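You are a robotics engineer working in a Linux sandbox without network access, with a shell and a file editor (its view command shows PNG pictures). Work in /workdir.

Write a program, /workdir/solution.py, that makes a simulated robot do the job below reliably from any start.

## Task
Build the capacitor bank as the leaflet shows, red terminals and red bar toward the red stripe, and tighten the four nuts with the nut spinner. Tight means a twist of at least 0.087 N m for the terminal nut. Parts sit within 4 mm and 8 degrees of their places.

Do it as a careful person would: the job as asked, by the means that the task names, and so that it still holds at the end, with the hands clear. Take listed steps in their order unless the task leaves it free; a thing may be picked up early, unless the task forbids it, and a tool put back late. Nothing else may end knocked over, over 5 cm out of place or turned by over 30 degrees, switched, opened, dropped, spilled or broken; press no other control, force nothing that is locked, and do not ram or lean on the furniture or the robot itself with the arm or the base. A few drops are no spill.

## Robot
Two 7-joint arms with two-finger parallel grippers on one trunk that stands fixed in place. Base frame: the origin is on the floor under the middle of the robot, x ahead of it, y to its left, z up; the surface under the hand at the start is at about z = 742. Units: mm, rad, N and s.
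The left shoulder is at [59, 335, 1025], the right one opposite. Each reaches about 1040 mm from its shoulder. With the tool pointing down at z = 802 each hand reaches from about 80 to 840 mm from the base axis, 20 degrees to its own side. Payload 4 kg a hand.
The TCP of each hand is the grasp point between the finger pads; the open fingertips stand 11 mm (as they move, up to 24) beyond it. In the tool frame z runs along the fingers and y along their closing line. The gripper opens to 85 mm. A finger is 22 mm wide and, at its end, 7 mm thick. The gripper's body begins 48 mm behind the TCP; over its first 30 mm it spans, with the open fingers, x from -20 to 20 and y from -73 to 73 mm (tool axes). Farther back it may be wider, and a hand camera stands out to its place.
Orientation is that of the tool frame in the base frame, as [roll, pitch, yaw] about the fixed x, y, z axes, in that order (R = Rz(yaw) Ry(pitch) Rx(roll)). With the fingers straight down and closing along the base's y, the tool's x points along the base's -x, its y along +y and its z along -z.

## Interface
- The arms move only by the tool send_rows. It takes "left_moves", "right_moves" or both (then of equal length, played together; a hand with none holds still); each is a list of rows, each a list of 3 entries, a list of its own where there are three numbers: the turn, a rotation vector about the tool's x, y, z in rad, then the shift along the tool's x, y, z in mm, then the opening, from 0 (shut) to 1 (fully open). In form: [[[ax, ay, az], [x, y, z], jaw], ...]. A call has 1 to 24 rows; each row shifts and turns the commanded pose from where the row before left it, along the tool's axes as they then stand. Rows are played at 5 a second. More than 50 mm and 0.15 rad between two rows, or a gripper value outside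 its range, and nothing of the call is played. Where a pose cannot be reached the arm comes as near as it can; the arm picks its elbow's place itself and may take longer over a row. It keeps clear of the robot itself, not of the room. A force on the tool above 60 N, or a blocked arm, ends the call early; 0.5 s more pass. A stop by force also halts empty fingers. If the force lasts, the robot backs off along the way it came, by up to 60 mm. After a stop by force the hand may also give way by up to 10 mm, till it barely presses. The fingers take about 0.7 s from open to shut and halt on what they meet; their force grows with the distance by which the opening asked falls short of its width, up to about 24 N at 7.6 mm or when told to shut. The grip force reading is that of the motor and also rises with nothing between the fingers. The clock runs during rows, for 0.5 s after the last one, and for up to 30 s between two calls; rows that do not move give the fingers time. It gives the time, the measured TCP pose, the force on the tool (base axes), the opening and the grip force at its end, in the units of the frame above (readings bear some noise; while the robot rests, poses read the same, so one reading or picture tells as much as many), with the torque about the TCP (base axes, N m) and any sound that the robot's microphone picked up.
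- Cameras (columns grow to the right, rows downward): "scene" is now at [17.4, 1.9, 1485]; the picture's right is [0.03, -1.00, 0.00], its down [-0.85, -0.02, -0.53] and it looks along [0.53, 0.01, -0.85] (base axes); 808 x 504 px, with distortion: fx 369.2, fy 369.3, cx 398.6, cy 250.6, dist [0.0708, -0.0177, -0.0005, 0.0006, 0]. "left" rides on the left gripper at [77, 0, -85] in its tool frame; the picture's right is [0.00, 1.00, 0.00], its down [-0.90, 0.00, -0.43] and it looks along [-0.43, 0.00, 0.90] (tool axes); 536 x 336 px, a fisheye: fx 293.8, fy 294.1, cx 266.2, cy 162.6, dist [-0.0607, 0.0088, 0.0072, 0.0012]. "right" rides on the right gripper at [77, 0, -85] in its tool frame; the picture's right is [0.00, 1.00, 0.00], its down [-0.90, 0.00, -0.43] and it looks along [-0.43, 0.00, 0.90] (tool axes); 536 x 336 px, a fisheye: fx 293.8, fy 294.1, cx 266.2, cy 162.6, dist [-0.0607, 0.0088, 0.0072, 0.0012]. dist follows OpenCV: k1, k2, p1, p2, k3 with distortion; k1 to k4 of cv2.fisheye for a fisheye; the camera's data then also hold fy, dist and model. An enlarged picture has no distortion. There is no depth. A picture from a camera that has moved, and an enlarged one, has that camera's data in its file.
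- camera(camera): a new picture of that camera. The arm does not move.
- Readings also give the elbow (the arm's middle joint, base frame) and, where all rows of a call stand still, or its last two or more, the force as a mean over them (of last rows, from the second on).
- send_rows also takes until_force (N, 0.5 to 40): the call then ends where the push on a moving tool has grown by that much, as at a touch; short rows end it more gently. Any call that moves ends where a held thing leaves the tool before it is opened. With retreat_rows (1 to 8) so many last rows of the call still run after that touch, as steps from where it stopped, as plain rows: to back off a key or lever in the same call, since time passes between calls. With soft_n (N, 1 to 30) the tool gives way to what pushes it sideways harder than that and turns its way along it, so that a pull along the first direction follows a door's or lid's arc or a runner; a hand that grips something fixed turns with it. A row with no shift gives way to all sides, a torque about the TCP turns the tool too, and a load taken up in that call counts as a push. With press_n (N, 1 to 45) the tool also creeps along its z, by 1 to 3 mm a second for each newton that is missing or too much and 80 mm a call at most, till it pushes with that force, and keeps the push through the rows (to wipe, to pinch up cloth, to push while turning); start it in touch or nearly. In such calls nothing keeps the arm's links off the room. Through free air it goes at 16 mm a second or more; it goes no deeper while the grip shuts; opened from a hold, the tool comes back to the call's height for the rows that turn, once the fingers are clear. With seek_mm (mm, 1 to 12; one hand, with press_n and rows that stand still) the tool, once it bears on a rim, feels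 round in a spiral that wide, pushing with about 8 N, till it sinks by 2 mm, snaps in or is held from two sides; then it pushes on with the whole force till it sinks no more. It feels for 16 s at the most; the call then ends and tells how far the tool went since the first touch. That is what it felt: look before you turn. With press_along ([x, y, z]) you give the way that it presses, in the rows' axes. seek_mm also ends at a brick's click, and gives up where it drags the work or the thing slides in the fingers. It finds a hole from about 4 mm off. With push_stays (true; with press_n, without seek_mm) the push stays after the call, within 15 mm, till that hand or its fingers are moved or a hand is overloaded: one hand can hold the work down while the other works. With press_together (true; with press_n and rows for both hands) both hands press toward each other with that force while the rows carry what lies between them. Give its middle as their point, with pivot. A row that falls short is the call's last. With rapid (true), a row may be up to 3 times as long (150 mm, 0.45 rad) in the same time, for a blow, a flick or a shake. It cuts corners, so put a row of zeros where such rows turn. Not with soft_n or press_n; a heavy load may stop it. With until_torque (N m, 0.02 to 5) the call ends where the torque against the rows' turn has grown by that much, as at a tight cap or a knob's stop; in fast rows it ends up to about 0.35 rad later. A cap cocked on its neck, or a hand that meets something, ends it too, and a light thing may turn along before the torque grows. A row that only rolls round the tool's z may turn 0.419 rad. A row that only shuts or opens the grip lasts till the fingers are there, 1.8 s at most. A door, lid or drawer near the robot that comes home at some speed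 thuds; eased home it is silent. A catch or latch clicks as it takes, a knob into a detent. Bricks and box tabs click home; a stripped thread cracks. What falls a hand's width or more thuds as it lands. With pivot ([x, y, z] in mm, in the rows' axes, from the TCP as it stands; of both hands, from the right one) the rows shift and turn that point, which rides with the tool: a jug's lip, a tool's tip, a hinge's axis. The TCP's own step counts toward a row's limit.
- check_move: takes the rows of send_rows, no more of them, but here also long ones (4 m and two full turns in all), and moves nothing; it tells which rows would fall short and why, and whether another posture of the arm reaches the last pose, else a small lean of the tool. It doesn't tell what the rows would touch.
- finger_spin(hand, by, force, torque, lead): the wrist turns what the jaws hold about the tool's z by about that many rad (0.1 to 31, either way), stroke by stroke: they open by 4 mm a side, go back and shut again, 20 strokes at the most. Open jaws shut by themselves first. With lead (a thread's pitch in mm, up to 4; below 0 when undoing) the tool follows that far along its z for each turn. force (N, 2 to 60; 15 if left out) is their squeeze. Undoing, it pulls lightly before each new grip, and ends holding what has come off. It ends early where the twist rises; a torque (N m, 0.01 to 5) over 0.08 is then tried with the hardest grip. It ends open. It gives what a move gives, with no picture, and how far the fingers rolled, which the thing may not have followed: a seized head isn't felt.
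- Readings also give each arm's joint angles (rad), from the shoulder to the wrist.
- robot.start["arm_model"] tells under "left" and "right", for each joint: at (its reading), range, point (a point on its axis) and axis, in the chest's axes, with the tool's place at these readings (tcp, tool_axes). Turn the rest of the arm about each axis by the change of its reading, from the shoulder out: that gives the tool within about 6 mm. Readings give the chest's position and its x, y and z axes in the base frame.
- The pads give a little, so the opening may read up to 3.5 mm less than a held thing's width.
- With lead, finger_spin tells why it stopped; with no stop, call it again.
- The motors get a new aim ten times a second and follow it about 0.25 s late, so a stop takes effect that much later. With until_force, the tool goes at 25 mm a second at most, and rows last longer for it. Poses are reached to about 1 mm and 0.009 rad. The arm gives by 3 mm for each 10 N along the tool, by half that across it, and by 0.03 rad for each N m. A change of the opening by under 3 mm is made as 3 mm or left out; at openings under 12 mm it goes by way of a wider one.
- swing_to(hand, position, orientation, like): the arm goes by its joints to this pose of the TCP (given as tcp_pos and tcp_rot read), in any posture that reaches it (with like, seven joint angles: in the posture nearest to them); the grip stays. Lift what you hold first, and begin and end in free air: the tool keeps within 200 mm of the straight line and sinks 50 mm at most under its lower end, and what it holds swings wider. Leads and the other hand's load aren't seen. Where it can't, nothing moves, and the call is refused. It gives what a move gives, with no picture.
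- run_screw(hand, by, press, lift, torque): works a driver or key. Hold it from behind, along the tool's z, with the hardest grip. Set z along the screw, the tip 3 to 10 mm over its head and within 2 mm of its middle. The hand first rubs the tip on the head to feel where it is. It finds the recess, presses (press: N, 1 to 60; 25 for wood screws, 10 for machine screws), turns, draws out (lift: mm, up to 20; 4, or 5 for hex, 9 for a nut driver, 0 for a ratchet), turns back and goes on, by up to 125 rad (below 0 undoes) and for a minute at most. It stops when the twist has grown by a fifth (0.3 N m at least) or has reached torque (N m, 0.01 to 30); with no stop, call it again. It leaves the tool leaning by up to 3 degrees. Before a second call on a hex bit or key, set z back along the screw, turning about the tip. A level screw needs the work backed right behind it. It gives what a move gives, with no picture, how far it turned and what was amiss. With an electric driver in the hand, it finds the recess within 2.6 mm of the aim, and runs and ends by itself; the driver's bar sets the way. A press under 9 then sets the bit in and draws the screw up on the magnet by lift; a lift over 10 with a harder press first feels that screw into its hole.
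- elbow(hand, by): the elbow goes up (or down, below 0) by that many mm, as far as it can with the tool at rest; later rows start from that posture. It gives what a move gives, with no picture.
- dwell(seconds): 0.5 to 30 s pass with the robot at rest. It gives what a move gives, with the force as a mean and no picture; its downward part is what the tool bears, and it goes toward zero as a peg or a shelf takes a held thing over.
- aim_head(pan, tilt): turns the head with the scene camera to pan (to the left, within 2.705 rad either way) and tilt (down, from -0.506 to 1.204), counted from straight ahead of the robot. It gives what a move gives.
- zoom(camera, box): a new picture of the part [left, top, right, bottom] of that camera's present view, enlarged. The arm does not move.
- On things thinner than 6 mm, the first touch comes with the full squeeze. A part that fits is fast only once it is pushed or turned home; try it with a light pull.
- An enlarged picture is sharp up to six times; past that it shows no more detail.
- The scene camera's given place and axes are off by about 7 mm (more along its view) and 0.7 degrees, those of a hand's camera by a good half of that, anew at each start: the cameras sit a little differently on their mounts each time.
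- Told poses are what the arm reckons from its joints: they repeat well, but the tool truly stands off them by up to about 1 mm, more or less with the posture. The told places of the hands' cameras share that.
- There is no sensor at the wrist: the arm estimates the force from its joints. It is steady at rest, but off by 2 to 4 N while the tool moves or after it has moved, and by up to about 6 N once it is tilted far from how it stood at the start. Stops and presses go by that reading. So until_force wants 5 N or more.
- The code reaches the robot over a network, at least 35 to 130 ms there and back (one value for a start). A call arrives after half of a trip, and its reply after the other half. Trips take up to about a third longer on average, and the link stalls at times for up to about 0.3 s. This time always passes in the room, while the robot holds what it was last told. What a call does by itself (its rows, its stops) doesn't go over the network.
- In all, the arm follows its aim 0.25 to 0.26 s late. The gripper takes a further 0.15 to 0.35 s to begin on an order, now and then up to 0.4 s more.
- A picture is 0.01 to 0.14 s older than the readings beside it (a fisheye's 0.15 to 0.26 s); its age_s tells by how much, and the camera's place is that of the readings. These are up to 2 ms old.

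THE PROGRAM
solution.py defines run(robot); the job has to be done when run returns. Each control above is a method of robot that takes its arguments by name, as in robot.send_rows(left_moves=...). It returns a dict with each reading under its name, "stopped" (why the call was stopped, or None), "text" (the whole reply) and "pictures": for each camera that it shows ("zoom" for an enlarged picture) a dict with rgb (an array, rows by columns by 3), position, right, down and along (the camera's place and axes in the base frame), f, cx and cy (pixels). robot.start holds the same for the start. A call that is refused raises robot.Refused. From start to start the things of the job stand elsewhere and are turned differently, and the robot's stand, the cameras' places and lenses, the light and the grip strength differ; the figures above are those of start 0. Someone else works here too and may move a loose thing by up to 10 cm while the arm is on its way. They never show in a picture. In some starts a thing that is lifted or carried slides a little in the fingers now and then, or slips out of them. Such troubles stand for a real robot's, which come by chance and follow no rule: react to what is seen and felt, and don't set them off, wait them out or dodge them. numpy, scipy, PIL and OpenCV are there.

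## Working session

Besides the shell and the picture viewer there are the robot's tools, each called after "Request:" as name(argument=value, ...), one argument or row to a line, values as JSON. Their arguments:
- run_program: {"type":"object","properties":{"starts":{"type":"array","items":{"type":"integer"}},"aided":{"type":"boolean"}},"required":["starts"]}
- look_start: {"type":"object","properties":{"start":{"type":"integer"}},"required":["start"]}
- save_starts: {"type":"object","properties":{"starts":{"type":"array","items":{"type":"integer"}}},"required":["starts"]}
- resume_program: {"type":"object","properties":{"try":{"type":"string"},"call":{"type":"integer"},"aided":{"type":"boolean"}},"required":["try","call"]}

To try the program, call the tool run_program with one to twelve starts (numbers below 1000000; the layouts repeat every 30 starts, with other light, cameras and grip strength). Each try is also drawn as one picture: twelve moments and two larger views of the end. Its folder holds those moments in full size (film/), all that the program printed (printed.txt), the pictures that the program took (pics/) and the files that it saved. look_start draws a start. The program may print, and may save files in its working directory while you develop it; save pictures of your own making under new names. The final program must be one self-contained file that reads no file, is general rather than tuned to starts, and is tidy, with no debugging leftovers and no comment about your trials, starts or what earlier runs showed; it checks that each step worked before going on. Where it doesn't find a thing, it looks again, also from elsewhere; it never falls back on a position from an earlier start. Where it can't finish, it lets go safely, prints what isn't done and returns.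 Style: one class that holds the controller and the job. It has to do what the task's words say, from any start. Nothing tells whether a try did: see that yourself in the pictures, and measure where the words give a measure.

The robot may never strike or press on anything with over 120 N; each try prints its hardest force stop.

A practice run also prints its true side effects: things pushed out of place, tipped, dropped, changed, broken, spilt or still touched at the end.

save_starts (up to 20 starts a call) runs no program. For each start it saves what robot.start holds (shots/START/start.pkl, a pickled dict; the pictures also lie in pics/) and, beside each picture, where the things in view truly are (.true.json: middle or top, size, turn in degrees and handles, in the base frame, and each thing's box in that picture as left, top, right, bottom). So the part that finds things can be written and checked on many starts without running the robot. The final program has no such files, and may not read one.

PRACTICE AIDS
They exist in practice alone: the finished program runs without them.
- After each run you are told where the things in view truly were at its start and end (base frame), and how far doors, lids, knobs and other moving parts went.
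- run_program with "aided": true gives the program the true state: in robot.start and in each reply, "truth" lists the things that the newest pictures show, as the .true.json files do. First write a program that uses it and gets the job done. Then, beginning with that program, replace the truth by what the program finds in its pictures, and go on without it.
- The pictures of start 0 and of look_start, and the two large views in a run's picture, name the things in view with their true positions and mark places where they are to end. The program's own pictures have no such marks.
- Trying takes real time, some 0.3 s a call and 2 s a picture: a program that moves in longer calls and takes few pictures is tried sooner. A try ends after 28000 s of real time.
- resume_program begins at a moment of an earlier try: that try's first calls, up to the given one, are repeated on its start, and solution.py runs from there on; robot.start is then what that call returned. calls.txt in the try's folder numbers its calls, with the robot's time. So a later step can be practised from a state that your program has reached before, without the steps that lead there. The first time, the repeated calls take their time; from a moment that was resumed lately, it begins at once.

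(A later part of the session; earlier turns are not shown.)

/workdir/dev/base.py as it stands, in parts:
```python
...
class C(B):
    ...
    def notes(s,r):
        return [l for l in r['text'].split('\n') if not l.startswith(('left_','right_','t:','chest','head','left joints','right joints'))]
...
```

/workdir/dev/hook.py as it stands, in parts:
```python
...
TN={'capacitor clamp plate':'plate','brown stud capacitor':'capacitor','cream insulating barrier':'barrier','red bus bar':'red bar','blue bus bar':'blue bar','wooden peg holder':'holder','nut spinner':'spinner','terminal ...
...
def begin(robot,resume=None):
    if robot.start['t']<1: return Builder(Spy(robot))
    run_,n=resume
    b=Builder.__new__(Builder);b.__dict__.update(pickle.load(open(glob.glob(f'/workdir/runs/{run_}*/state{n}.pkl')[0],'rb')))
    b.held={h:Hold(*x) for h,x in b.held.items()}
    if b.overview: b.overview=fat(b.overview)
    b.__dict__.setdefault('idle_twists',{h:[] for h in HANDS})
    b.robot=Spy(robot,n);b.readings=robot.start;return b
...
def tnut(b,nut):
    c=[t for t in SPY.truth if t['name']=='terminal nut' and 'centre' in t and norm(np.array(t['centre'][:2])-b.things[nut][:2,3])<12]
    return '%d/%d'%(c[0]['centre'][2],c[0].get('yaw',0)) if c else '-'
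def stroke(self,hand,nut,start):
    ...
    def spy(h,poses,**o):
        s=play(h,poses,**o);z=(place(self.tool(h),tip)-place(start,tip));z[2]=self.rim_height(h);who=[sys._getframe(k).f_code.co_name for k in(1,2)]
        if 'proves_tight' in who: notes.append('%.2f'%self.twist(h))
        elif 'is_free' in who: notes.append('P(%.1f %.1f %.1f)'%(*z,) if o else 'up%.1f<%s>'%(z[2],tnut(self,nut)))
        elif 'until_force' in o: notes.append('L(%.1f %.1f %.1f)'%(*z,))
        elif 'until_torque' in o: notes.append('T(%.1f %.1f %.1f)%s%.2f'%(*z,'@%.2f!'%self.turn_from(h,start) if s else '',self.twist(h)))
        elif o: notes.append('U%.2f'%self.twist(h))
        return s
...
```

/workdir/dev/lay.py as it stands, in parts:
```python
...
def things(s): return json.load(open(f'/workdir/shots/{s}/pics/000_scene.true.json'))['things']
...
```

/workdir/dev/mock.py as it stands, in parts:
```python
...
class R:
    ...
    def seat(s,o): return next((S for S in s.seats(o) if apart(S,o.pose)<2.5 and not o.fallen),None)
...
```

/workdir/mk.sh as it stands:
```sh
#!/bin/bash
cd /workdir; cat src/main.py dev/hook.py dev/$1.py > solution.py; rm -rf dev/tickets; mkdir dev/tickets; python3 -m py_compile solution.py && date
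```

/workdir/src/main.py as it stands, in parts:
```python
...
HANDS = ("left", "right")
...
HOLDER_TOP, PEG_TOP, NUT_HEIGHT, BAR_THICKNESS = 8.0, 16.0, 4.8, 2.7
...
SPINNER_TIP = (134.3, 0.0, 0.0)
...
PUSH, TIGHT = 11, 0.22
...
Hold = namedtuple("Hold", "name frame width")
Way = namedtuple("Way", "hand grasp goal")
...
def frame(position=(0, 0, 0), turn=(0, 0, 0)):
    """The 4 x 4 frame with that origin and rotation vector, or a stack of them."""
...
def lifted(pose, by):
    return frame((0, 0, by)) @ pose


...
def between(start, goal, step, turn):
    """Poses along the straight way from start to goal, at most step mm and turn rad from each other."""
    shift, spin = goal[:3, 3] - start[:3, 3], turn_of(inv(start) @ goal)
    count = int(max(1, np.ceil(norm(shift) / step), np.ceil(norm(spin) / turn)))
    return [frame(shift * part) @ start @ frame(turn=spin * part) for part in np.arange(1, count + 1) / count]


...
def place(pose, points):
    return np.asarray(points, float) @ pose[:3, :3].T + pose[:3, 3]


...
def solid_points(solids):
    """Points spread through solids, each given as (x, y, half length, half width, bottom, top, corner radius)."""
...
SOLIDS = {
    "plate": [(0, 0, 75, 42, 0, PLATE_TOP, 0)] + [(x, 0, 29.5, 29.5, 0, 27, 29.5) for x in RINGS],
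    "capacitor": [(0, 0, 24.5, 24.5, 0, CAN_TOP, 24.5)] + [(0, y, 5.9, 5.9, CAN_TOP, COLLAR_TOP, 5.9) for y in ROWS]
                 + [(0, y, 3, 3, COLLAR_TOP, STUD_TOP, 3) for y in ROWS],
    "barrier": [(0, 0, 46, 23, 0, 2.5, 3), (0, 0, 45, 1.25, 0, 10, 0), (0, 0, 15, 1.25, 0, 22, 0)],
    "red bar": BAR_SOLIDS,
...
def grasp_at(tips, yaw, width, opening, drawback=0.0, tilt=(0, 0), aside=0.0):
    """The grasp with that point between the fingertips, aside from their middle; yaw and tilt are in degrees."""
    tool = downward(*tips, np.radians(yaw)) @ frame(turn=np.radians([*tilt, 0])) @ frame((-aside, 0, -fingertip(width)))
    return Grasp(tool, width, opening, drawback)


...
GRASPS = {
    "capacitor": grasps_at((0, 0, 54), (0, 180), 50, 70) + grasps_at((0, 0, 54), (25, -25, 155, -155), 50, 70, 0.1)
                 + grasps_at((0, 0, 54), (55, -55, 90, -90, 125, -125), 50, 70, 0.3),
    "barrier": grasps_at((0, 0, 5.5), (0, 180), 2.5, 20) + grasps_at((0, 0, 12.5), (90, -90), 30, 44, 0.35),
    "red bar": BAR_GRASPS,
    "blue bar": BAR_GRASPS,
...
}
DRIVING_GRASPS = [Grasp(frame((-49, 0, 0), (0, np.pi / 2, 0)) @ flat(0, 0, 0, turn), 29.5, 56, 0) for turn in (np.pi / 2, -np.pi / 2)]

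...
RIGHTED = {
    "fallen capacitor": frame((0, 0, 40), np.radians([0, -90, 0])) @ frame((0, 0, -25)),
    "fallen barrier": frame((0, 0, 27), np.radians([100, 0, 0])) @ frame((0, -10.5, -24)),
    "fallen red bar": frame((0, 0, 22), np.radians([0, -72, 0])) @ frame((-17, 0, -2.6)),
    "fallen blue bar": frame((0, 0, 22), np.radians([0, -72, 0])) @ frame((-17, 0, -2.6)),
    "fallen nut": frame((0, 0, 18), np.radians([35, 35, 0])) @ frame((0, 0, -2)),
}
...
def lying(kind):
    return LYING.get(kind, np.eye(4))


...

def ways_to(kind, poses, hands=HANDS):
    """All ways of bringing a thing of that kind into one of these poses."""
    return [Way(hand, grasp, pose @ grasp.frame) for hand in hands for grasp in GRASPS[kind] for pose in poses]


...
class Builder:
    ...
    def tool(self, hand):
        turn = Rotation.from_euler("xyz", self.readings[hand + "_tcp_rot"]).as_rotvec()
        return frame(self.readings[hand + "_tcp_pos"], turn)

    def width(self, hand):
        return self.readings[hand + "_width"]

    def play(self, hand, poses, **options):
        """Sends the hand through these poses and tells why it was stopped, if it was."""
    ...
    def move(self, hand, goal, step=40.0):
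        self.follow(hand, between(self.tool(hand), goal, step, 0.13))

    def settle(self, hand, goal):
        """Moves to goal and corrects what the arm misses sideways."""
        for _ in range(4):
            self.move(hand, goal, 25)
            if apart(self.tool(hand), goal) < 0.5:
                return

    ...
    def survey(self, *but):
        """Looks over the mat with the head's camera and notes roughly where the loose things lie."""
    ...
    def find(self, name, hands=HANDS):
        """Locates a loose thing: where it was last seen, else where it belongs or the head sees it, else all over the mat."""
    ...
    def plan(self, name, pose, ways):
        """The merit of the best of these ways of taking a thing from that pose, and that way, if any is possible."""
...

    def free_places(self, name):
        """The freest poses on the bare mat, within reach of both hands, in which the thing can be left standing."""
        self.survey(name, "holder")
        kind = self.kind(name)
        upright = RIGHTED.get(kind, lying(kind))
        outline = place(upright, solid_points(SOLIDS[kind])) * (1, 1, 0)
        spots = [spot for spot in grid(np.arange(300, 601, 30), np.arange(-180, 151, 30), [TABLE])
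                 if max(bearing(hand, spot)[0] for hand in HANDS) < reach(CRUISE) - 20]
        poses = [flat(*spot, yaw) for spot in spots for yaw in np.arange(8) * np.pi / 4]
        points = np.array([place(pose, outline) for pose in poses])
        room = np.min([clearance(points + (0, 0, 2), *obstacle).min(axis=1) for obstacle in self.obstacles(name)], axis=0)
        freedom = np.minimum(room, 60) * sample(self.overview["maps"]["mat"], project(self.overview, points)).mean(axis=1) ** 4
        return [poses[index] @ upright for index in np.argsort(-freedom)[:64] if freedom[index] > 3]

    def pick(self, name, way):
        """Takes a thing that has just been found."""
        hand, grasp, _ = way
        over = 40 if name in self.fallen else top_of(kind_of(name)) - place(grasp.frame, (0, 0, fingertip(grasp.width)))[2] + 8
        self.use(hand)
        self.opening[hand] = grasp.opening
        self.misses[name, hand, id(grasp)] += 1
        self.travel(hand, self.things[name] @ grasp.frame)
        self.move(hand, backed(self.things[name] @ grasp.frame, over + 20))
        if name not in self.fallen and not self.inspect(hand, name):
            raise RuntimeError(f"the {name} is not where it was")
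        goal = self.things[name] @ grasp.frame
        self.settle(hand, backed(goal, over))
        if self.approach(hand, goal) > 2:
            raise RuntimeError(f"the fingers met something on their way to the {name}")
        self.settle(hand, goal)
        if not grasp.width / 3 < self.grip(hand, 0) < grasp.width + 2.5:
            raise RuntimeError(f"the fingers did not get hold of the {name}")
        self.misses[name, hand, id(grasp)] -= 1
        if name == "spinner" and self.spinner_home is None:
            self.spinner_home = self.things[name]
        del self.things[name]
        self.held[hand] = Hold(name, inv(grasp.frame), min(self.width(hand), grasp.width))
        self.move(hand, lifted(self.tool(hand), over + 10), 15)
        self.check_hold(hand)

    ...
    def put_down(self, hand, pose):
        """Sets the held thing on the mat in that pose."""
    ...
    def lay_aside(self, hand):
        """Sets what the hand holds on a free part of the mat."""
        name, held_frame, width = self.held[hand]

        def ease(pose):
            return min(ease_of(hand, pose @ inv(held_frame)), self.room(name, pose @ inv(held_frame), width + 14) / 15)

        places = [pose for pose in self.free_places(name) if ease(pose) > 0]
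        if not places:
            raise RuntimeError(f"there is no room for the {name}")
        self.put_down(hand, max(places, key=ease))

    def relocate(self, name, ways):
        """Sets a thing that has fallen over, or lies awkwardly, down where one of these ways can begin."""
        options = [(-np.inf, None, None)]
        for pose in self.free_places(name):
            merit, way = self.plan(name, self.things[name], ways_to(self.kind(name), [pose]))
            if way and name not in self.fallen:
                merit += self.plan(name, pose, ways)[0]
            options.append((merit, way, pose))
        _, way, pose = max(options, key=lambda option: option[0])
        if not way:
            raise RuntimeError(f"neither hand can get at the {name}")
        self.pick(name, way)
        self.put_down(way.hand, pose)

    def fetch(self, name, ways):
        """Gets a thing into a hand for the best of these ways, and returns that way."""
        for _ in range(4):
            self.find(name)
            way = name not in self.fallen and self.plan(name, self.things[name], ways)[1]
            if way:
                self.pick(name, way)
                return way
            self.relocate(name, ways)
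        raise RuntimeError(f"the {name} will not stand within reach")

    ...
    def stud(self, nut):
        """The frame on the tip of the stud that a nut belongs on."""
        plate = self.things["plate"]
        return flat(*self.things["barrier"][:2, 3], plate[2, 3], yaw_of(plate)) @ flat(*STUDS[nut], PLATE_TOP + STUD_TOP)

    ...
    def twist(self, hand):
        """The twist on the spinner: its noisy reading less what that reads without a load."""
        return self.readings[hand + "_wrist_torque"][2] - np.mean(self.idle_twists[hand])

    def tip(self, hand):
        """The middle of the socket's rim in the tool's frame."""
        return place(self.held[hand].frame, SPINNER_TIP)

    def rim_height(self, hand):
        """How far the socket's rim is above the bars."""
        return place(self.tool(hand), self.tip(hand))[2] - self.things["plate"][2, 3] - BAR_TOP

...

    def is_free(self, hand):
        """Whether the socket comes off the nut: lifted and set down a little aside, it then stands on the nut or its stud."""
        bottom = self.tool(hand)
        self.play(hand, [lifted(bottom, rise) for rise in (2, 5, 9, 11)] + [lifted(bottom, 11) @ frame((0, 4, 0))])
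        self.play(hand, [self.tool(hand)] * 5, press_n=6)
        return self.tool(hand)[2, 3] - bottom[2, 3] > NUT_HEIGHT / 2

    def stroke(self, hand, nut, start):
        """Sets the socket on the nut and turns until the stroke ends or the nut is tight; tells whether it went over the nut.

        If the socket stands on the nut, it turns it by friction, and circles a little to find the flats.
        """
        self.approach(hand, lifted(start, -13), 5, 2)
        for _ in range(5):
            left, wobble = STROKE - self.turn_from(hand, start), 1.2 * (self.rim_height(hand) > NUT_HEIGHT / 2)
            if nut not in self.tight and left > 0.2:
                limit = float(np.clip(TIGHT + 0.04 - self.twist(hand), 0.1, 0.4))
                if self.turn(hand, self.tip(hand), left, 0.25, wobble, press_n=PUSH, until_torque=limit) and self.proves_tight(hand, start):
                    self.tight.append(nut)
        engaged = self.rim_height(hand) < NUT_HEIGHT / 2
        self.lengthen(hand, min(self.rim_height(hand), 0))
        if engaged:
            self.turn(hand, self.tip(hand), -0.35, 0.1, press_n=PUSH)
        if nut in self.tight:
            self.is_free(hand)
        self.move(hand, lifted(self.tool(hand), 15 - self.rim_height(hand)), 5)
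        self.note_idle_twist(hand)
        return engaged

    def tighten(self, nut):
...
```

```bash
cd /workdir && awk 'NR>1{printf "%s:%s%.1f ", $1, substr($4,1,2), $2-p} {p=$2}' runs/023_start161/calls.txt | tr ' ' '\n' | awk -F: '$1>=554' | tr '\n' ' '; echo; sed -n 1,200p dev/mock.py | cut -c1-230
```

```text
554:se1.2 555:se1.7 556:sw1.6 557:dw1.0 558:zo0.1 559:dw1.1 560:zo0.1 561:se1.3 562:se2.4 563:se1.3 564:se1.2 565:sw0.9 566:dw1.1 567:zo0.0 568:dw1.2 569:zo0.1 570:dw1.1 571:zo0.1 572:se1.5 573:sw0.9 574:se0.8 575:se0.7 576:se0.8 577:se0.7 578:se1.9 579:se9.5 580:se1.2 581:se1.6 582:se1.2 583:se4.9 584:se0.8 585:se1.6 586:se9.0 587:se1.3 588:se1.0 589:se5.6 590:se0.8 591:se1.5 592:se9.1 593:se1.3 594:se1.0 595:se5.6 596:se0.8 597:se1.5 598:sw3.9 599:dw1.0 600:zo0.1 601:dw1.2 602:zo0.0 603:dw1.2 604:zo0.0 605:se1.9 606:sw0.8 607:se0.9 608:se0.7 609:se0.8 610:se0.8 611:se1.7 612:se8.0 613:se2.3 614:se1.0 615:se5.4 616:se0.7 617:se1.5 618:sw3.6 619:dw1.0 620:zo0.2 621:dw1.2 622:zo0.0 623:dw1.2 624:zo0.0 625:se1.8 626:sw0.9 627:se0.7 628:se0.8 629:se0.8 630:se0.7 631:se2.2 632:se8.6 633:se1.6 634:se1.3 635:se5.0 636:se0.7 637:se2.2 638:se15.7 639:se1.6 640:se1.1 641:se5.5 642:se0.7 643:se1.8 644:se7.6 645:se2.7 646:se1.6 647:se1.4 648:se5.3 649:se0.8 650:se1.9 651:se10.6 652:se3.1 653:se0.9 654:se5.6 655:se0.9 656:se1.4 657:sw3.9 658:dw1.1 659:zo0.0 660:dw1.3 661:zo0.0 662:dw1.1 663:zo0.1 664:se1.8 665:sw0.9 666:se0.8 667:se0.7 668:se0.8 669:se0.7 670:se2.4 671:se8.4 
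# kinematic mock of the world: exercises the job's logic, with slips and falls, without pictures
import sys,traceback,collections
sys.path[:0]=['/workdir/src','/workdir/dev']
import main,lay,warnings;warnings.simplefilter('ignore')
from main import *
KN={'capacitor clamp plate':'plate','brown stud capacitor':'capacitor','cream insulating barrier':'barrier','red bus bar':'red bar','blue bus bar':'blue bar','wooden peg holder':'holder','nut spinner':'spinner','capacitor bank lea
class Refused(Exception): pass
class O:
    def __init__(s,kind,pose): s.kind=kind;s.pose=pose;s.fallen=False;s.on=False;s.gap=None
    k=property(lambda s:'fallen '*s.fallen+s.kind)
class R:
    Refused=Refused
    def __init__(s,layout,seed,slip,shake=0):
        s.rng=np.random.default_rng(seed);s.slip=slip;s.o=[];s.log=collections.Counter();s.t=0
        for t in lay.things(layout):
            if t['name'] in KN:
                k=KN[t['name']];T=flat(*t['centre'][:2],742,np.radians(t['yaw']))
                if k=='leaflet': T=T@flat(0,-96,0)
                elif k=='spinner': T=T@flat(-19.5,0,0)
                elif shake and k!='holder' and k!='plate': T=T@flat(0,0,0,s.rng.uniform(-3.14,3.14))
                elif shake and k=='plate': T=T@flat(0,0,0,s.rng.uniform(-3.14,3.14))
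                s.o.append(O(k,T@lying(k)))
        s.plate=s.one('plate').pose;s.home=s.one('spinner').pose.copy()
        s.o+=[O('nut',s.one('holder').pose@flat(x,0,PEG_TOP,s.rng.uniform(0,6))) for x in PEGS]
        s.T={'left':downward(478,259,1083,np.pi),'right':downward(440,-135,1050,np.pi)};s.w={h:85. for h in HANDS};s.has={};s.n=0;s.tw=0;s.start=s.rd()
        L=dict(cx=266,cy=162,f=293,dist=[0],rgb=np.zeros((336,536,3)));s.start['pictures']=dict(left=L,right=L,scene=L)
    def one(s,k): return next(o for o in s.o if o.kind==k)
    def rd(s,stop=None):
        s.n+=1;r={'stopped':stop}
        if s.n>12000: raise SystemError('endless')
        for h in HANDS:
            r[h+'_tcp_pos']=s.T[h][:3,3]+s.rng.normal(size=3)*.05;r[h+'_tcp_rot']=Rotation.from_matrix(s.T[h][:3,:3]).as_euler('xyz');r[h+'_width']=s.w[h];r[h+'_wrist_torque']=[0,0,s.tw+s.rng.normal()*.07]
        return r
    def seats(s,o):
        P=s.plate
        return {'capacitor':[P@flat(x,0,5) for x in RINGS],'barrier':[P@flat(0,0,85)],'red bar':[P@flat(0,-11,90.3)],'blue bar':[P@flat(0,11,90.3)],'nut':[P@flat(*xy,100) for xy in STUDS.values()]}.get(o.kind,[])
    def seat(s,o): return next((S for S in s.seats(o) if apart(S,o.pose)<2.5 and not o.fallen),None)
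    def nut_under(s,o):
        tip=place(o.pose,SPINNER_TIP);return next((n for n in s.o if n.kind=='nut' and n.on and norm(n.pose[:2,3]-tip[:2])<3 and tip[2]<842),None)
    def depth(s,o):
        if o.kind=='spinner' and s.nut_under(o): return 835.2-place(o.pose,SPINNER_TIP)[2]
        S=s.seat(o)
        return S[2,3]-o.pose[2,3] if S is not None else 742-place(o.pose,solid_points(SOLIDS[o.k]))[:,2].min()+(0 if o.kind!='spinner' else -3)
    def land(s,o,dropped):
        S=s.seat(o)
        if S is not None and (o.pose[2,3]-S[2,3]<4 or s.rng.random()<.5 and o.kind!='nut'):
            o.pose=flat(*S[:3,3],yaw_of(o.pose));o.on=True;o.gap=6 if o.gap is None else o.gap;return
        if o.fallen and not dropped: o.fallen=False
        elif dropped and o.kind!='spinner': o.fallen=s.rng.random()<.4
        p=o.pose[:2,3].copy();yaw=yaw_of(o.pose)+(s.rng.normal()*.5 if dropped else 0);sc=10 if dropped else 0
        for i in range(400):
            q=p+s.rng.normal(size=2)*(sc+i*.5);T=flat(*q,742,yaw)@lying(o.kind)
            if min(clearance(place(T,solid_points(SOLIDS[o.k])),x.pose,SOLIDS[x.k]).min() for x in s.o if x is not o and all(x is not y[0] for y in s.has.values()))>1: break
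        if i and not dropped: s.log['put on something: '+o.kind]+=1
        o.pose=T
    def jaws(s,h,want):
        if h in s.has:
            if want>s.w[h]:
                o,rel=s.has.pop(h)
                if rel is not None and not any(x[0] is o for x in s.has.values()): s.land(o,False)
                s.w[h]=want
            return
        if want<s.w[h]-3 and want<1:
            for o in s.o:
                if o.on:
                    if o.kind=='nut' and norm((o.pose-s.T[h])[:2,3])<4 and s.T[h][2,3]<875: s.has[h]=o,None;s.w[h]=10.1;return
                    if o.kind=='capacitor' and apart(o.pose,s.T[h])<4 and s.T[h][2,3]<850: s.has[h]=o,None;s.w[h]=50;return
                    continue
                for g in GRASPS.get(o.k,[])+(DRIVING_GRASPS if o.kind=='spinner' else []):
                    d=inv(o.pose@g.frame)@s.T[h]
                    if norm(d[:3,3])<4 and (norm(turn_of(d))<.15 or o.kind=='spinner' and abs(norm(turn_of(d))-np.pi)<.15): s.has[h]=o,inv(s.T[h])@o.pose;s.w[h]=g.width;return
        s.w[h]=want
    def put(s,h,T):
        old=s.T[h];s.T[h]=T;spin=wrap(yaw_of(old)-yaw_of(T))
        if h in s.has:
            o,rel=s.has[h]
            if rel is not None: o.pose=T@rel
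            elif o.kind=='capacitor': s.turn_cap(o,-spin)
            n=o.kind=='spinner' and s.nut_under(o)
            if n and place(o.pose,SPINNER_TIP)[2]<838 and spin>0:
                n.gap-=spin/2/np.pi;s.tw=max(0,-n.gap*2*np.pi*.25);n.pose[2,3]=835+max(n.gap,0)
                if s.tw>.1: s.turn_cap(min((c for c in s.o if c.kind=='capacitor'),key=lambda c:apart(c.pose,n.pose)),-.004)
            elif not n or spin<-.1: s.tw=0
    def turn_cap(s,c,a):
        D=c.pose@flat(0,0,0,a)@inv(c.pose)
        for o in s.o:
            if o.on and o.kind=='nut' and apart(o.pose,c.pose)<15: o.pose=D@o.pose
        c.pose=D@c.pose
    def check(s,h):
        T=s.T[h];who=' '.join(f.name for f in traceback.extract_stack() if f.filename.endswith('main.py') and f.name not in('work','attempt','call','play','follow','move'))
        if posture(h,T)[0]>734 or posture(h,T)[0]<240: s.log[f'span {who}']+=1
        P=place(T,solid_points(gripper_solids(s.w[h])))
        if P[:,2].min()<742: s.log['table '+who]+=1
        mine=s.has.get(h,[None])[0]
        for o in s.o:
            if o is not mine and 'hand_over' not in who and norm(o.pose[:2,3]-T[:2,3])<330 and clearance(P,o.pose,SOLIDS[o.k]).min()<-1: s.log[f'hit {o.k}: {who}']+=1
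        g=other_hand(h)
        if clearance(P,s.T[g],gripper_solids(s.w[g])).min()<3: s.log['other hand '+who]+=1
    def slips(s,h):
        if h in s.has and s.has[h][1] is not None and len(s.has)==1 and s.rng.random()<s.slip*(.15 if s.has[h][0].kind=='spinner' else 1):
            o,_=s.has.pop(h);s.land(o,True);s.w[h]=0;s.log['slip']+=1;return f'stopped in row 1 ({h} hand): the held thing left the tool'
    def send_rows(s,left_moves=None,right_moves=None,**opt):
        h,rows=('left',left_moves) if left_moves else('right',right_moves);assert 1<=len(rows)<=24
        stop=None;s.t+=.6+.2*len(rows)*(2 if opt else 1);C=s.T[h].copy()
        for i,(a,t,j) in enumerate(rows):
            assert norm(t)<=50 and 0<=j<=1 and(norm(a)<=.15 or norm(a[:2])<.02 and norm(t)<2 and norm(a)<.419),(a,t)
            s.jaws(h,j*85);C=C@frame(t,a);s.put(h,C)
            o,rel=s.has.get(h,(None,None))
            if rel is not None and len(s.has)==1:
                d=s.depth(o)
                if 'press_n' in opt and abs(d)<20 or 'until_force' in opt and d>0:
                    C=lifted(C,d);s.put(h,C)
                    if 'until_force' in opt: stop='touch';break
            if 'until_torque' in opt and s.tw>.15: stop='torque';break
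            if i%3==0 or i==len(rows)-1: s.check(h)
            if not opt and norm(t)>2 and i==len(rows)//2:
                stop=s.slips(h)
                if stop: break
        return s.rd(stop)
    def swing_to(s,hand,position,orientation,like):
        assert np.isfinite(like).all()
        s.t+=3;s.put(hand,frame(position,Rotation.from_euler('xyz',orientation).as_rotvec()));s.check(hand);return s.rd(s.slips(hand))
    def dwell(s,seconds): s.t+=seconds+.2;return s.rd()
    def aim_head(s,**a): s.t+=1;return s.rd()
CAM=frame((17,2,1485),Rotation.from_matrix(np.array([[0,-1,0],[-.85,0,-.53],[.53,0,-.85]]).T).as_rotvec())
class B(Builder):
    def zoom(s,camera,box):
        s.robot.log['pictures']+=1
        return dict(camera=CAM,f=369,centre=(400,250),maps={'mat':np.ones((504,808),np.float32)})
def search(view,kind,low,high,height,count=1,cell=2.):
    f=[(.9,frame((*r.rng.normal(size=2)*1.5,0))@o.pose) for o in r.o if o.k==kind and (o.pose[:2,3]>low).all() and (o.pose[:2,3]<high).all() and abs(o.pose[2,3]-lying(kind)[2,3]-height)<(7 if kind!='nut' else 3)]
    return (f+[(.1,flat(*low,height))]*count)[:count]
def locate(views,kind,guess,spread,wide,axes,blockers=()):
    cands=[o.pose for o in r.o if o.k==kind] if kind!='stud' else [c.pose@flat(0,y,96) for c in r.o if c.kind=='capacitor' and c.on for y in ROWS]
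    sym={'nut':6,'stud':360,'barrier':2,'holder':2}.get(kind,1)
    for P in cands:
        if norm((P-guess)[:3,3])<max(6,3*max(wide[:3])):
            if kind=='spinner': return (P if abs(guess[2,2])<.9 or wide[3] else flat(*P[:3,3],yaw_of(P))@frame(turn=(0,.038,0))),.95
            P=min((P@flat(0,0,0,2*np.pi*i/sym) for i in range(sym)),key=lambda Q:norm(turn_of(inv(guess)@Q)))
            if norm(turn_of(inv(guess)@P))<.6: return P.copy(),.95
    return guess,.3
main.search=search;main.locate=locate;main.fit=lambda v,k,g,*a,**kw:(g,.9,np.eye(4))
if __name__=='__main__':
    slip=float(sys.argv[1]);shake=int(sys.argv[2])
    for seed in map(int,sys.argv[3:]):
        r=R(seed%15,seed,slip,shake);b=B(r);print('---',seed)
        main.print=lambda *a:None if 'slipped' in str(a) or 'is built' in str(a) else print(*a)
        try: b.work()
        except Exception as e: print('EXC',repr(e),[(f.name,f.lineno) for f in traceback.extract_tb(e.__traceback__)][2:])
        print('calls',r.n,'t',round(r.t),'on',sum(o.on for o in r.o),'gaps',[round(float(o.gap),2) for o in r.o if o.kind=='nut' and o.gap is not None],'spinner %.0f'%apart(r.one('spinner').pose,r.home),'caps',[round(np.degrees(ya
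```

```bash
cd /workdir && grep -h -i "trouble" runs/018*/printed.txt runs/019*/printed.txt runs/021*/printed.txt | sed -E 's/^\[[0-9]+\] //; s/[0-9]+/N/g' | cut -c1-90 | sort | uniq -c | sort -rn | head -40; for s in 150 151 152 153 154 155 156 157 158 159 160 161; do echo "$s: $(grep -i -E 'slipped' runs/021_start$s/printed.txt | sed -E 's/Trouble: the //; s/ has slipped.*//' | tr '\n' ' ')"; done
```

```text
     19 Trouble: the fingers did not get hold of the nut N
     10 Trouble: the plate or the nut N or the nut N is not seen in its place
      8 Trouble: the left hand did not arrive (out of reach)
      8 Trouble: neither hand can get at the nut N
      6 Trouble: the nut N is not seen on its stud
      6 Trouble: the fingers did not get hold of the red bar
      5 Trouble: the nut N would not get tight
      5 Trouble: row N steps farther than a row can; nothing moved
      4 Trouble: the left hand did not arrive (stopped in row N (left hand): the held thing left t
      4 Trouble: the capacitor N has slipped out of the left hand
      4 Trouble: the blue bar has slipped out of the left hand
      4 Trouble the left hand did not arrive (stopped in row N (left hand): the held thing left th
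      3 Trouble: it found no way there; nothing moved
      3 Trouble the left hand did not arrive (out of reach)
      2 Trouble: the red bar could not be picked up
      2 Trouble: the nut N is not seen in its place
      2 Trouble: the nut N has slipped out of the left hand
      2 Trouble: the fingers met something on their way to the nut N
      2 Trouble: the capacitor N is not where it was
      1 Trouble: the spinner is nowhere to be seen
      1 Trouble: the right hand did not arrive (stopped in row N (right hand): the held thing left
      1 Trouble: the red bar is nowhere to be seen
      1 Trouble: the red bar is not where it was
      1 Trouble: the red bar has slipped out of the left hand
      1 Trouble: the plate is not seen in its place
      1 Trouble: the nut N has slipped out of the right hand
      1 Trouble: the left arm was stopped (stopped (left hand): the held thing left the tool; the 
      1 Trouble: the fingers met something on their way to the red bar
      1 Trouble: the fingers met something on their way to the blue bar
      1 Trouble: the capacitor N or the capacitor N is not seen in its place
      1 Trouble: the barrier is not where it was
      1 Trouble: the barrier has slipped out of the right hand
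      1 Trouble: the barrier has slipped out of the left hand
150: [207] red bar 
151: 
152: 
153: 
154: [113] capacitor 2 [381] nut 3 [487] nut 3 
155: 
156: 
157: [85] capacitor 1 [268] blue bar [323] blue bar [349] blue bar [376] blue bar [578] nut 4 
158: 
159: [116] capacitor 2 [186] barrier 
160: [149] capacitor 2 [206] barrier 
161: 
```

```bash
cd /workdir && python3 - <<'E'
s=open('src/main.py').read()
def rep(a,b,n=1):
    global s
    assert s.count(a)==n,(a,s.count(a))
    s=s.replace(a,b)
rep("frame((-49, 0, 0), (0, np.pi / 2, 0))","frame((-48, 0, 0), (0, np.pi / 2, 0))")
rep('''    def is_free(self, hand):
        """Whether the socket comes off the nut: lifted and set down a little aside, it then stands on the nut or its stud."""
        bottom = self.tool(hand)
        self.play(hand, [lifted(bottom, rise) for rise in (2, 5, 9, 11)] + [lifted(bottom, 11) @ frame((0, 4, 0))])
        self.play(hand, [self.tool(hand)] * 5, press_n=6)
        return self.tool(hand)[2, 3] - bottom[2, 3] > NUT_HEIGHT / 2
''','''    def free_socket(self, hand):
        """Turns back under pressure, as the socket may wedge on a tight nut, until it can be lifted and set on the nut's top."""
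        aside = frame((0, 3, 0))
        for turn in (-0.3, -0.15, -0.15, 0.3, -0.5):
            self.turn(hand, self.tip(hand), turn, 0.1, press_n=PUSH)
            bottom = self.tool(hand)
            self.play(hand, between(bottom, lifted(bottom, 15), 4, 1) + [lifted(bottom, 15) @ aside])
            self.play(hand, [self.tool(hand)] * 6, press_n=PUSH / 2)
            if self.tool(hand)[2, 3] - bottom[2, 3] > NUT_HEIGHT / 2:
                return
            self.play(hand, [self.tool(hand) @ inv(aside)])
''')
rep('''        if engaged:
            self.turn(hand, self.tip(hand), -0.35, 0.1, press_n=PUSH)
        if nut in self.tight:
            self.is_free(hand)
        self.move(hand, lifted(self.tool(hand), 15 - self.rim_height(hand)), 5)
''','''        if nut in self.tight:
            self.free_socket(hand)
        elif engaged:
            self.turn(hand, self.tip(hand), -0.3, 0.1, press_n=PUSH)
        self.play(hand, between(self.tool(hand), lifted(self.tool(hand), 24 - self.rim_height(hand)), 5, 1))
''')
# nut righting and makeshift grasps
rep('''"fallen nut": frame((0, 0, 18), np.radians([35, 35, 0])) @ frame((0, 0, -2)),''','''"fallen nut": frame((0, 0, 18), np.radians([0, -50, 0])) @ frame((0, 0, -2)),''')
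rep('''        del self.things[name]
        self.held[hand] = Hold(''','''        if self.kind(name) == "fallen nut":
            grasp = EDGE_GRASPS[self.width(hand) < 7.5]
        del self.things[name]
        self.held[hand] = Hold(''')
rep('''DRIVING_GRASPS = [''','''
# A nut on its edge ends up held across its rim or by its faces. Makeshift grasps only serve to get a thing out of a tight spot.
EDGE_GRASPS = [grasp_at((0, 0, 2), 0, 10, 20), grasp_at((0, 0, 2), 90, NUT_HEIGHT, 20)]
MAKESHIFT_BAR_GRASPS = [grasp_at((1.3, y, 4), yaw, BAR_THICKNESS, 16) for y in (-28, 28) for yaw in (90, -90)]
MAKESHIFT_GRASPS = {
    "spinner": [grasp_at((x, 0, -10), yaw, 28, 46) for x in (0, -40) for yaw in (0, 180)],
    "fallen capacitor": [grasp_at((x, 0, 17), yaw, 50, 60) for x in (-25, 0, 25) for yaw in (0, 180)],
    "fallen red bar": MAKESHIFT_BAR_GRASPS,
    "fallen blue bar": MAKESHIFT_BAR_GRASPS,
}
DRIVING_GRASPS = [''')
rep('''def ways_to(kind, poses, hands=HANDS):
    """All ways of bringing a thing of that kind into one of these poses."""
    return [Way(hand, grasp, pose @ grasp.frame) for hand in hands for grasp in GRASPS[kind] for pose in poses]
''','''def ways_to(kind, poses, grasps=GRASPS):
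    """All ways of bringing a thing of that kind into one of these poses."""
    return [Way(hand, grasp, pose @ grasp.frame) for hand in HANDS for grasp in grasps.get(kind, ()) for pose in poses]
''')
rep('''    def free_places(self, name):
        """The freest poses on the bare mat, within reach of both hands, in which the thing can be left standing."""
        self.survey(name, "holder")
        kind = self.kind(name)
        upright = RIGHTED.get(kind, lying(kind))
        outline = place(upright, solid_points(SOLIDS[kind])) * (1, 1, 0)
''','''    def free_places(self, name, righted=True):
        """The freest poses on the bare mat, within reach of both hands, in which the thing can be left."""
        kind = self.kind(name)
        attitude = RIGHTED[kind] if righted and kind in RIGHTED else lying(kind)
        outline = place(attitude, solid_points(SOLIDS[kind])) * (1, 1, 0)
''')
rep("return [poses[index] @ upright for index","return [poses[index] @ attitude for index")
rep('''        places = [pose for pose in self.free_places(name) if ease(pose) > 0]
''','''        self.survey(name, "holder")
        places = [pose for pose in self.free_places(name) if ease(pose) > 0]
''')
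a=s.index("    def relocate(self, name, ways):");b=s.index("    def fetch(self, name, ways):")
s=s[:a]+'''    def relocate(self, name, ways):
        """Sets a thing that has fallen over, or lies awkwardly, down where one of these ways can begin."""
        self.survey(name, "holder")
        kind = self.kind(name)
        for grasps in (GRASPS, MAKESHIFT_GRASPS):
            rights, options = name in self.fallen and grasps is GRASPS, [(-np.inf, None, None)]
            for pose in self.free_places(name, rights):
                merit, way = self.plan(name, self.things[name], ways_to(kind, [pose], grasps))
                if way and not rights:
                    merit += self.plan(name, pose, ways_to(kind, [pose]) if name in self.fallen else ways)[0]
                options.append((merit, way, pose))
            _, way, pose = max(options, key=lambda option: option[0])
            if way:
                self.pick(name, way)
                return self.lay_aside(way.hand) if kind == "fallen nut" else self.put_down(way.hand, pose)
        raise RuntimeError(f"neither hand can get at the {name}")

'''+s[b:]
rep('''        for _ in range(4):
            self.find(name)
            way = name''','''        for _ in range(5):
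            self.find(name)
            way = name''')
open('src/main.py','w').write(s)
h=open('dev/hook.py').read()
h=h.replace("""        if 'proves_tight' in who: notes.append('%.2f'%self.twist(h))
        elif 'is_free' in who: notes.append('P(%.1f %.1f %.1f)'%(*z,) if o else 'up%.1f<%s>'%(z[2],tnut(self,nut)))""","""        if 'proves_tight' in who: notes.append('%.2f:%s'%(self.twist(h),tnut(self,nut)[4:]))
        elif who[0]=='free_socket': notes.append('P%.1f'%z[2] if o else 'up%.1f<%s>'%(z[2],tnut(self,nut)))""")
h=h.replace("notes.append('U%.2f'%self.twist(h))","notes.append('U<%s>'%tnut(self,nut)[4:])")
h=h.replace("""    return '%d/%d'%(c[0]['centre'][2],c[0].get('yaw',0)) if c else '-'""","""    k=[t for t in SPY.truth if TN.get(t['name'])=='capacitor' and c and norm(np.array(t['centre'][:2])-c[0]['centre'][:2])<16]
    return '%d/%d'%(c[0]['centre'][2],(c[0]['yaw']-k[0]['yaw']+180)%360-180) if k else '-'""")
open('dev/hook.py','w').write(h)
m=open('dev/mock.py').read()
m=m.replace("""        S=s.seat(o)
        return S[2,3]-o.pose""","""        if o.kind=='spinner' and norm(place(o.pose,SPINNER_TIP)[:2]-place(s.plate,(0,-16.2,0))[:2])<5: return 858.8-place(o.pose,SPINNER_TIP)[2]
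        if o.kind=='spinner' and any(n.kind=='nut' and n.on and norm(n.pose[:2,3]-place(o.pose,SPINNER_TIP)[:2])<8 for n in s.o): return 840-place(o.pose,SPINNER_TIP)[2]
        S=s.seat(o)
        return S[2,3]-o.pose""").replace("norm(n.pose[:2,3]-tip[:2])<3 and tip[2]<842","norm(n.pose[:2,3]-tip[:2])<2.2 and tip[2]<848").replace("GRASPS.get(o.k,[])+","GRASPS.get(o.k,[])+MAKESHIFT_GRASPS.get(o.k,[])+").replace("if o.fallen and not dropped: o.fallen=False","if o.fallen and not dropped: o.fallen=abs(o.pose[2,2])>.95")
open('dev/mock.py','w').write(m)
E
(python3 -u dev/mock.py 0 0 1 2 & python3 -u dev/mock.py 0.05 1 3 4 5 & wait) 2>&1 | cut -c1-330
```

```text
--- 1
--- 3
calls 844 t 1778 on 9 gaps [-0.23, -0.23, -0.23, -0.23] spinner 0 caps [-5, -4] {'pictures': 142}
--- 2
EXC TypeError("can't multiply sequence by non-int of type 'numpy.bool'") [('attempt', 1545), ('install', 1224), ('fetch', 1147), ('relocate', 1136), ('put_down', 1107), ('let_go', 1097), ('release', 1094), ('grip', 757), ('play', 727), ('call', 702), ('send_rows', 109), ('jaws', 62), ('land', 55), ('<genexpr>', 55), ('<lambda>',
calls 120 t 230 on 0 gaps [] spinner 0 caps [-55, 93] {'pictures': 24, 'slip': 2}
--- 4
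calls 844 t 1776 on 9 gaps [-0.23, -0.23, -0.23, -0.23] spinner 0 caps [-4, -4] {'pictures': 142}
EXC TypeError("can't multiply sequence by non-int of type 'numpy.bool'") [('attempt', 1545), ('start_nut', 1259), ('fetch', 1147), ('relocate', 1136), ('lay_aside', 1120), ('put_down', 1107), ('let_go', 1097), ('release', 1094), ('grip', 757), ('play', 727), ('call', 702), ('send_rows', 109), ('jaws', 62), ('land', 55), ('<genex
calls 299 t 528 on 5 gaps [] spinner 0 caps [0, 0] {'pictures': 69, 'slip': 3, 'hit capacitor: clear_hands': 1}
--- 5
Trouble: neither hand can get at the nut 3
Trouble: neither hand can get at the nut 3
Trouble: neither hand can get at the nut 3
Trouble: neither hand can get at the nut 3
Trouble: neither hand can get at the nut 3
Trouble: neither hand can get at the nut 3
Trouble: neither hand can get at the nut 3
Not done: starting nut 3; starting nut 4; straightening the capacitor 1; straightening the capacitor 2; tightening nut 1; tightening nut 2; tightening nut 3; tightening nut 4; laying the spinner back; straightening the capacitor 1; straightening the capacitor 2
calls 385 t 718 on 7 gaps [6.0, 6.0] spinner 0 caps [0, 0] {'pictures': 93, 'slip': 5}
```

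```bash
cd /workdir && ls && wc -l src/main.py && cat mk.sh && cat dev/m5.py && sed -n 1,60p dev/hook.py
```

```text
__pycache__
dev
mk.sh
mont.py
pics
pr.sh
runs
shots
solution.py
src
start0
1565 src/main.py
#!/bin/bash
cd /workdir; cat src/main.py dev/hook.py dev/$1.py > solution.py; rm -rf dev/tickets; mkdir dev/tickets; python3 -m py_compile solution.py && date
import mock,sys,time
from mock import *
from v1 import P6
def why(b,name):
    k=b.kind(name);P=b.things[name];print('WHY',name,k,P6(P),{n:P6(T) for n,T in b.things.items() if apart(T,P)<170 and n!=name and n not in STUDS})
    for h in HANDS: print('  ',h,[(round(ease_of(h,P@g.frame),1),round(b.room(name,P@g.frame,g.opening)),round(b.room(name,P@g.frame,g.width))) for g in GRASPS[k][:8]])
    print('   free',len(b.free_places(name)))
    raise SystemExit
rel=Builder.relocate
def relocate(s,name,ways):
    t=time.time()
    try: rel(s,name,ways);print('relocate took',round(time.time()-t,1))
    except RuntimeError as e:
        if 'neither' in str(e): why(s,name)
        raise
Builder.relocate=relocate
for seed in map(int,sys.argv[3:]):
    r=mock.r=R(seed%15,seed,float(sys.argv[1]),int(sys.argv[2]));b=B(r);print('---',seed);main.print=lambda *a:None
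    try: b.work()
    except SystemExit: pass


import pickle,time,traceback,os,glob,sys,builtins
np.set_printoptions(precision=2,suppress=True,linewidth=220)
T0=real();LIMIT=7800
import warnings;warnings.simplefilter('ignore')
LOG=open('log.txt','a');SPY=None
def log(*a): builtins.print(*a,file=LOG,flush=True)
def print(*a,**k): log('>>>',*a);builtins.print(f'[{SPY.n}]',*[str(x)[:150] for x in a])
def said(r): return [l.replace('; the commanded pose is now the measured one','')[:200] for l in r['text'].split('\n') if l and not l.startswith(('left','right','t:','chest','head','truth'))]
class Spy:
    def __init__(s,r,n=0):
        global SPY
        s._r=r;s.start=s.last=r.start;s.Refused=r.Refused;s.n=n;s.t=r.start['t'];SPY=s;s.truth=[]
    def __getattr__(s,k):
        f=getattr(s._r,k)
        def g(**a):
            if real()-T0>LIMIT: raise SystemError('real-time limit of the trial')
            r=f(**a);s.last=r;s.n+=1;s.t=r.get('t',s.t)
            t=r.get('truth')
            if t: s.truth=t.get('things',[]) if isinstance(t,dict) else t
            if (r.get('stopped') and 'until_force' not in a and 'until_torque' not in a) or 'seek_mm' in a or 'heard' in r['text'] or 'left the tool' in r['text']:
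                log(f'   [{s.n}] {k}',{x:y for x,y in a.items() if x in('seek_mm','press_n','until_force','until_torque')},'=>',said(r),stack())
            return r
        return g
def stack(): return '/'.join(f.name for f in traceback.extract_stack() if hasattr(Builder,f.name) and f.name not in('work','attempt','call','play','follow'))
def P6(T): return '(%.1f %.1f %.1f | %.1f %.1f %.1f)'%(*T[:3,3],*np.degrees(Rotation.from_matrix(T[:3,:3]).as_euler('xyz')))
def show(v): return np.clip(v['rgb'][...,::-1]*100,0,255).astype(np.uint8)
def overlay(v,kind,pose,blockers=(),sc=2):
    P,px,n,c=find_edges(v,kind,pose,0.7,list(blockers))
    im=cv2.resize(show(v),None,fx=sc,fy=sc,interpolation=cv2.INTER_CUBIC)
    u=project(v,place(pose,P));m=abs(((u-px)*n).sum(1))
    for a,cc,mm in zip(u,c,m): cv2.circle(im,tuple(int(x) for x in np.round((a+.5)*sc-.5)),2,(0,255,0) if cc>.3 and mm<.45 else (255,0,255),-1)
    return cv2.resize(im,None,fx=1/sc,fy=1/sc,interpolation=cv2.INTER_AREA)
def slim(v): return {k:(x.astype(np.float16) if k=='rgb' else x) for k,x in v.items() if k not in('maps','smooth')}
def fat(v):
    v=dict(v);v['rgb']=v['rgb'].astype(np.float32);v['maps']=colour_maps(v['rgb']);v['smooth']=cv2.GaussianBlur(v['rgb'],(0,0),.8);return v
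TN={'capacitor clamp plate':'plate','brown stud capacitor':'capacitor','cream insulating barrier':'barrier','red bus bar':'red bar','blue bus bar':'blue bar','wooden peg holder':'holder','nut spinner':'spinner','terminal nut':'nut'}
def tstr(t): return '%s(%d,%d,%d|%d,%d)'%(TN[t['name']],*t['centre'],t.get('yaw',0),t.get('tilt',0))
def near(kind,P):
    c=[t for t in SPY.truth if TN.get(t['name'])==kind and 'centre' in t]
    return 'T:'+tstr(min(c,key=lambda t:norm(np.array(t['centre'])-P))) if c else ''
def tr(*kinds): return ' '.join(tstr(t) for t in SPY.truth if t['name'] in TN and 'centre' in t and (not kinds or TN[t['name']] in kinds))
_locate=locate;BEST={}
def locate(views,kind,guess,spread,wide,axes,blockers=()):
    r=_locate(views,kind,guess,spread,wide,axes,blockers);n=SPY.n;tag=f'f{n:04d}_{kind.replace(" ","")}'
    log(f'   [{n}] fit {kind} q={r[1]:.2f} {P6(r[0])} d={P6(inv(guess)@r[0])}',near(kind,r[0][:3,3]))
    if r[1]>BEST.get(tag,-1):
        BEST[tag]=r[1];cv2.imwrite(tag+'.jpg',overlay(views[-1],kind,r[0],blockers))
        if r[1]<.8: pickle.dump(([slim(v) for v in views],kind,guess,spread,wide,axes,blockers,r),open(tag+'.pkl','wb'))
        elif os.path.exists(tag+'.pkl'): os.remove(tag+'.pkl')
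    return r
_candidates=Builder.candidates
def candidates(self,hand,view,name,kind,position,span):
    r=_candidates(self,hand,view,name,kind,position,span);n=SPY.n
    log(f'   [{n}] candidates {kind} at {position[:2].round()}:',*['%.2f(%d,%d,%d|%d)'%(s,*P[:3,3],np.degrees(yaw_of(P))) for s,P in r],tr(kind_of(name)))
    if 'fallen' in kind or 'nut' in kind or not r:
        pickle.dump((slim(view),hand,name,position,span,self.level[hand],dict(self.things),list(self.mounted),SPY.truth),open(f'c{n:04d}.pkl','wb'));cv2.imwrite(f'c{n:04d}.jpg',show(view))
    return r
```

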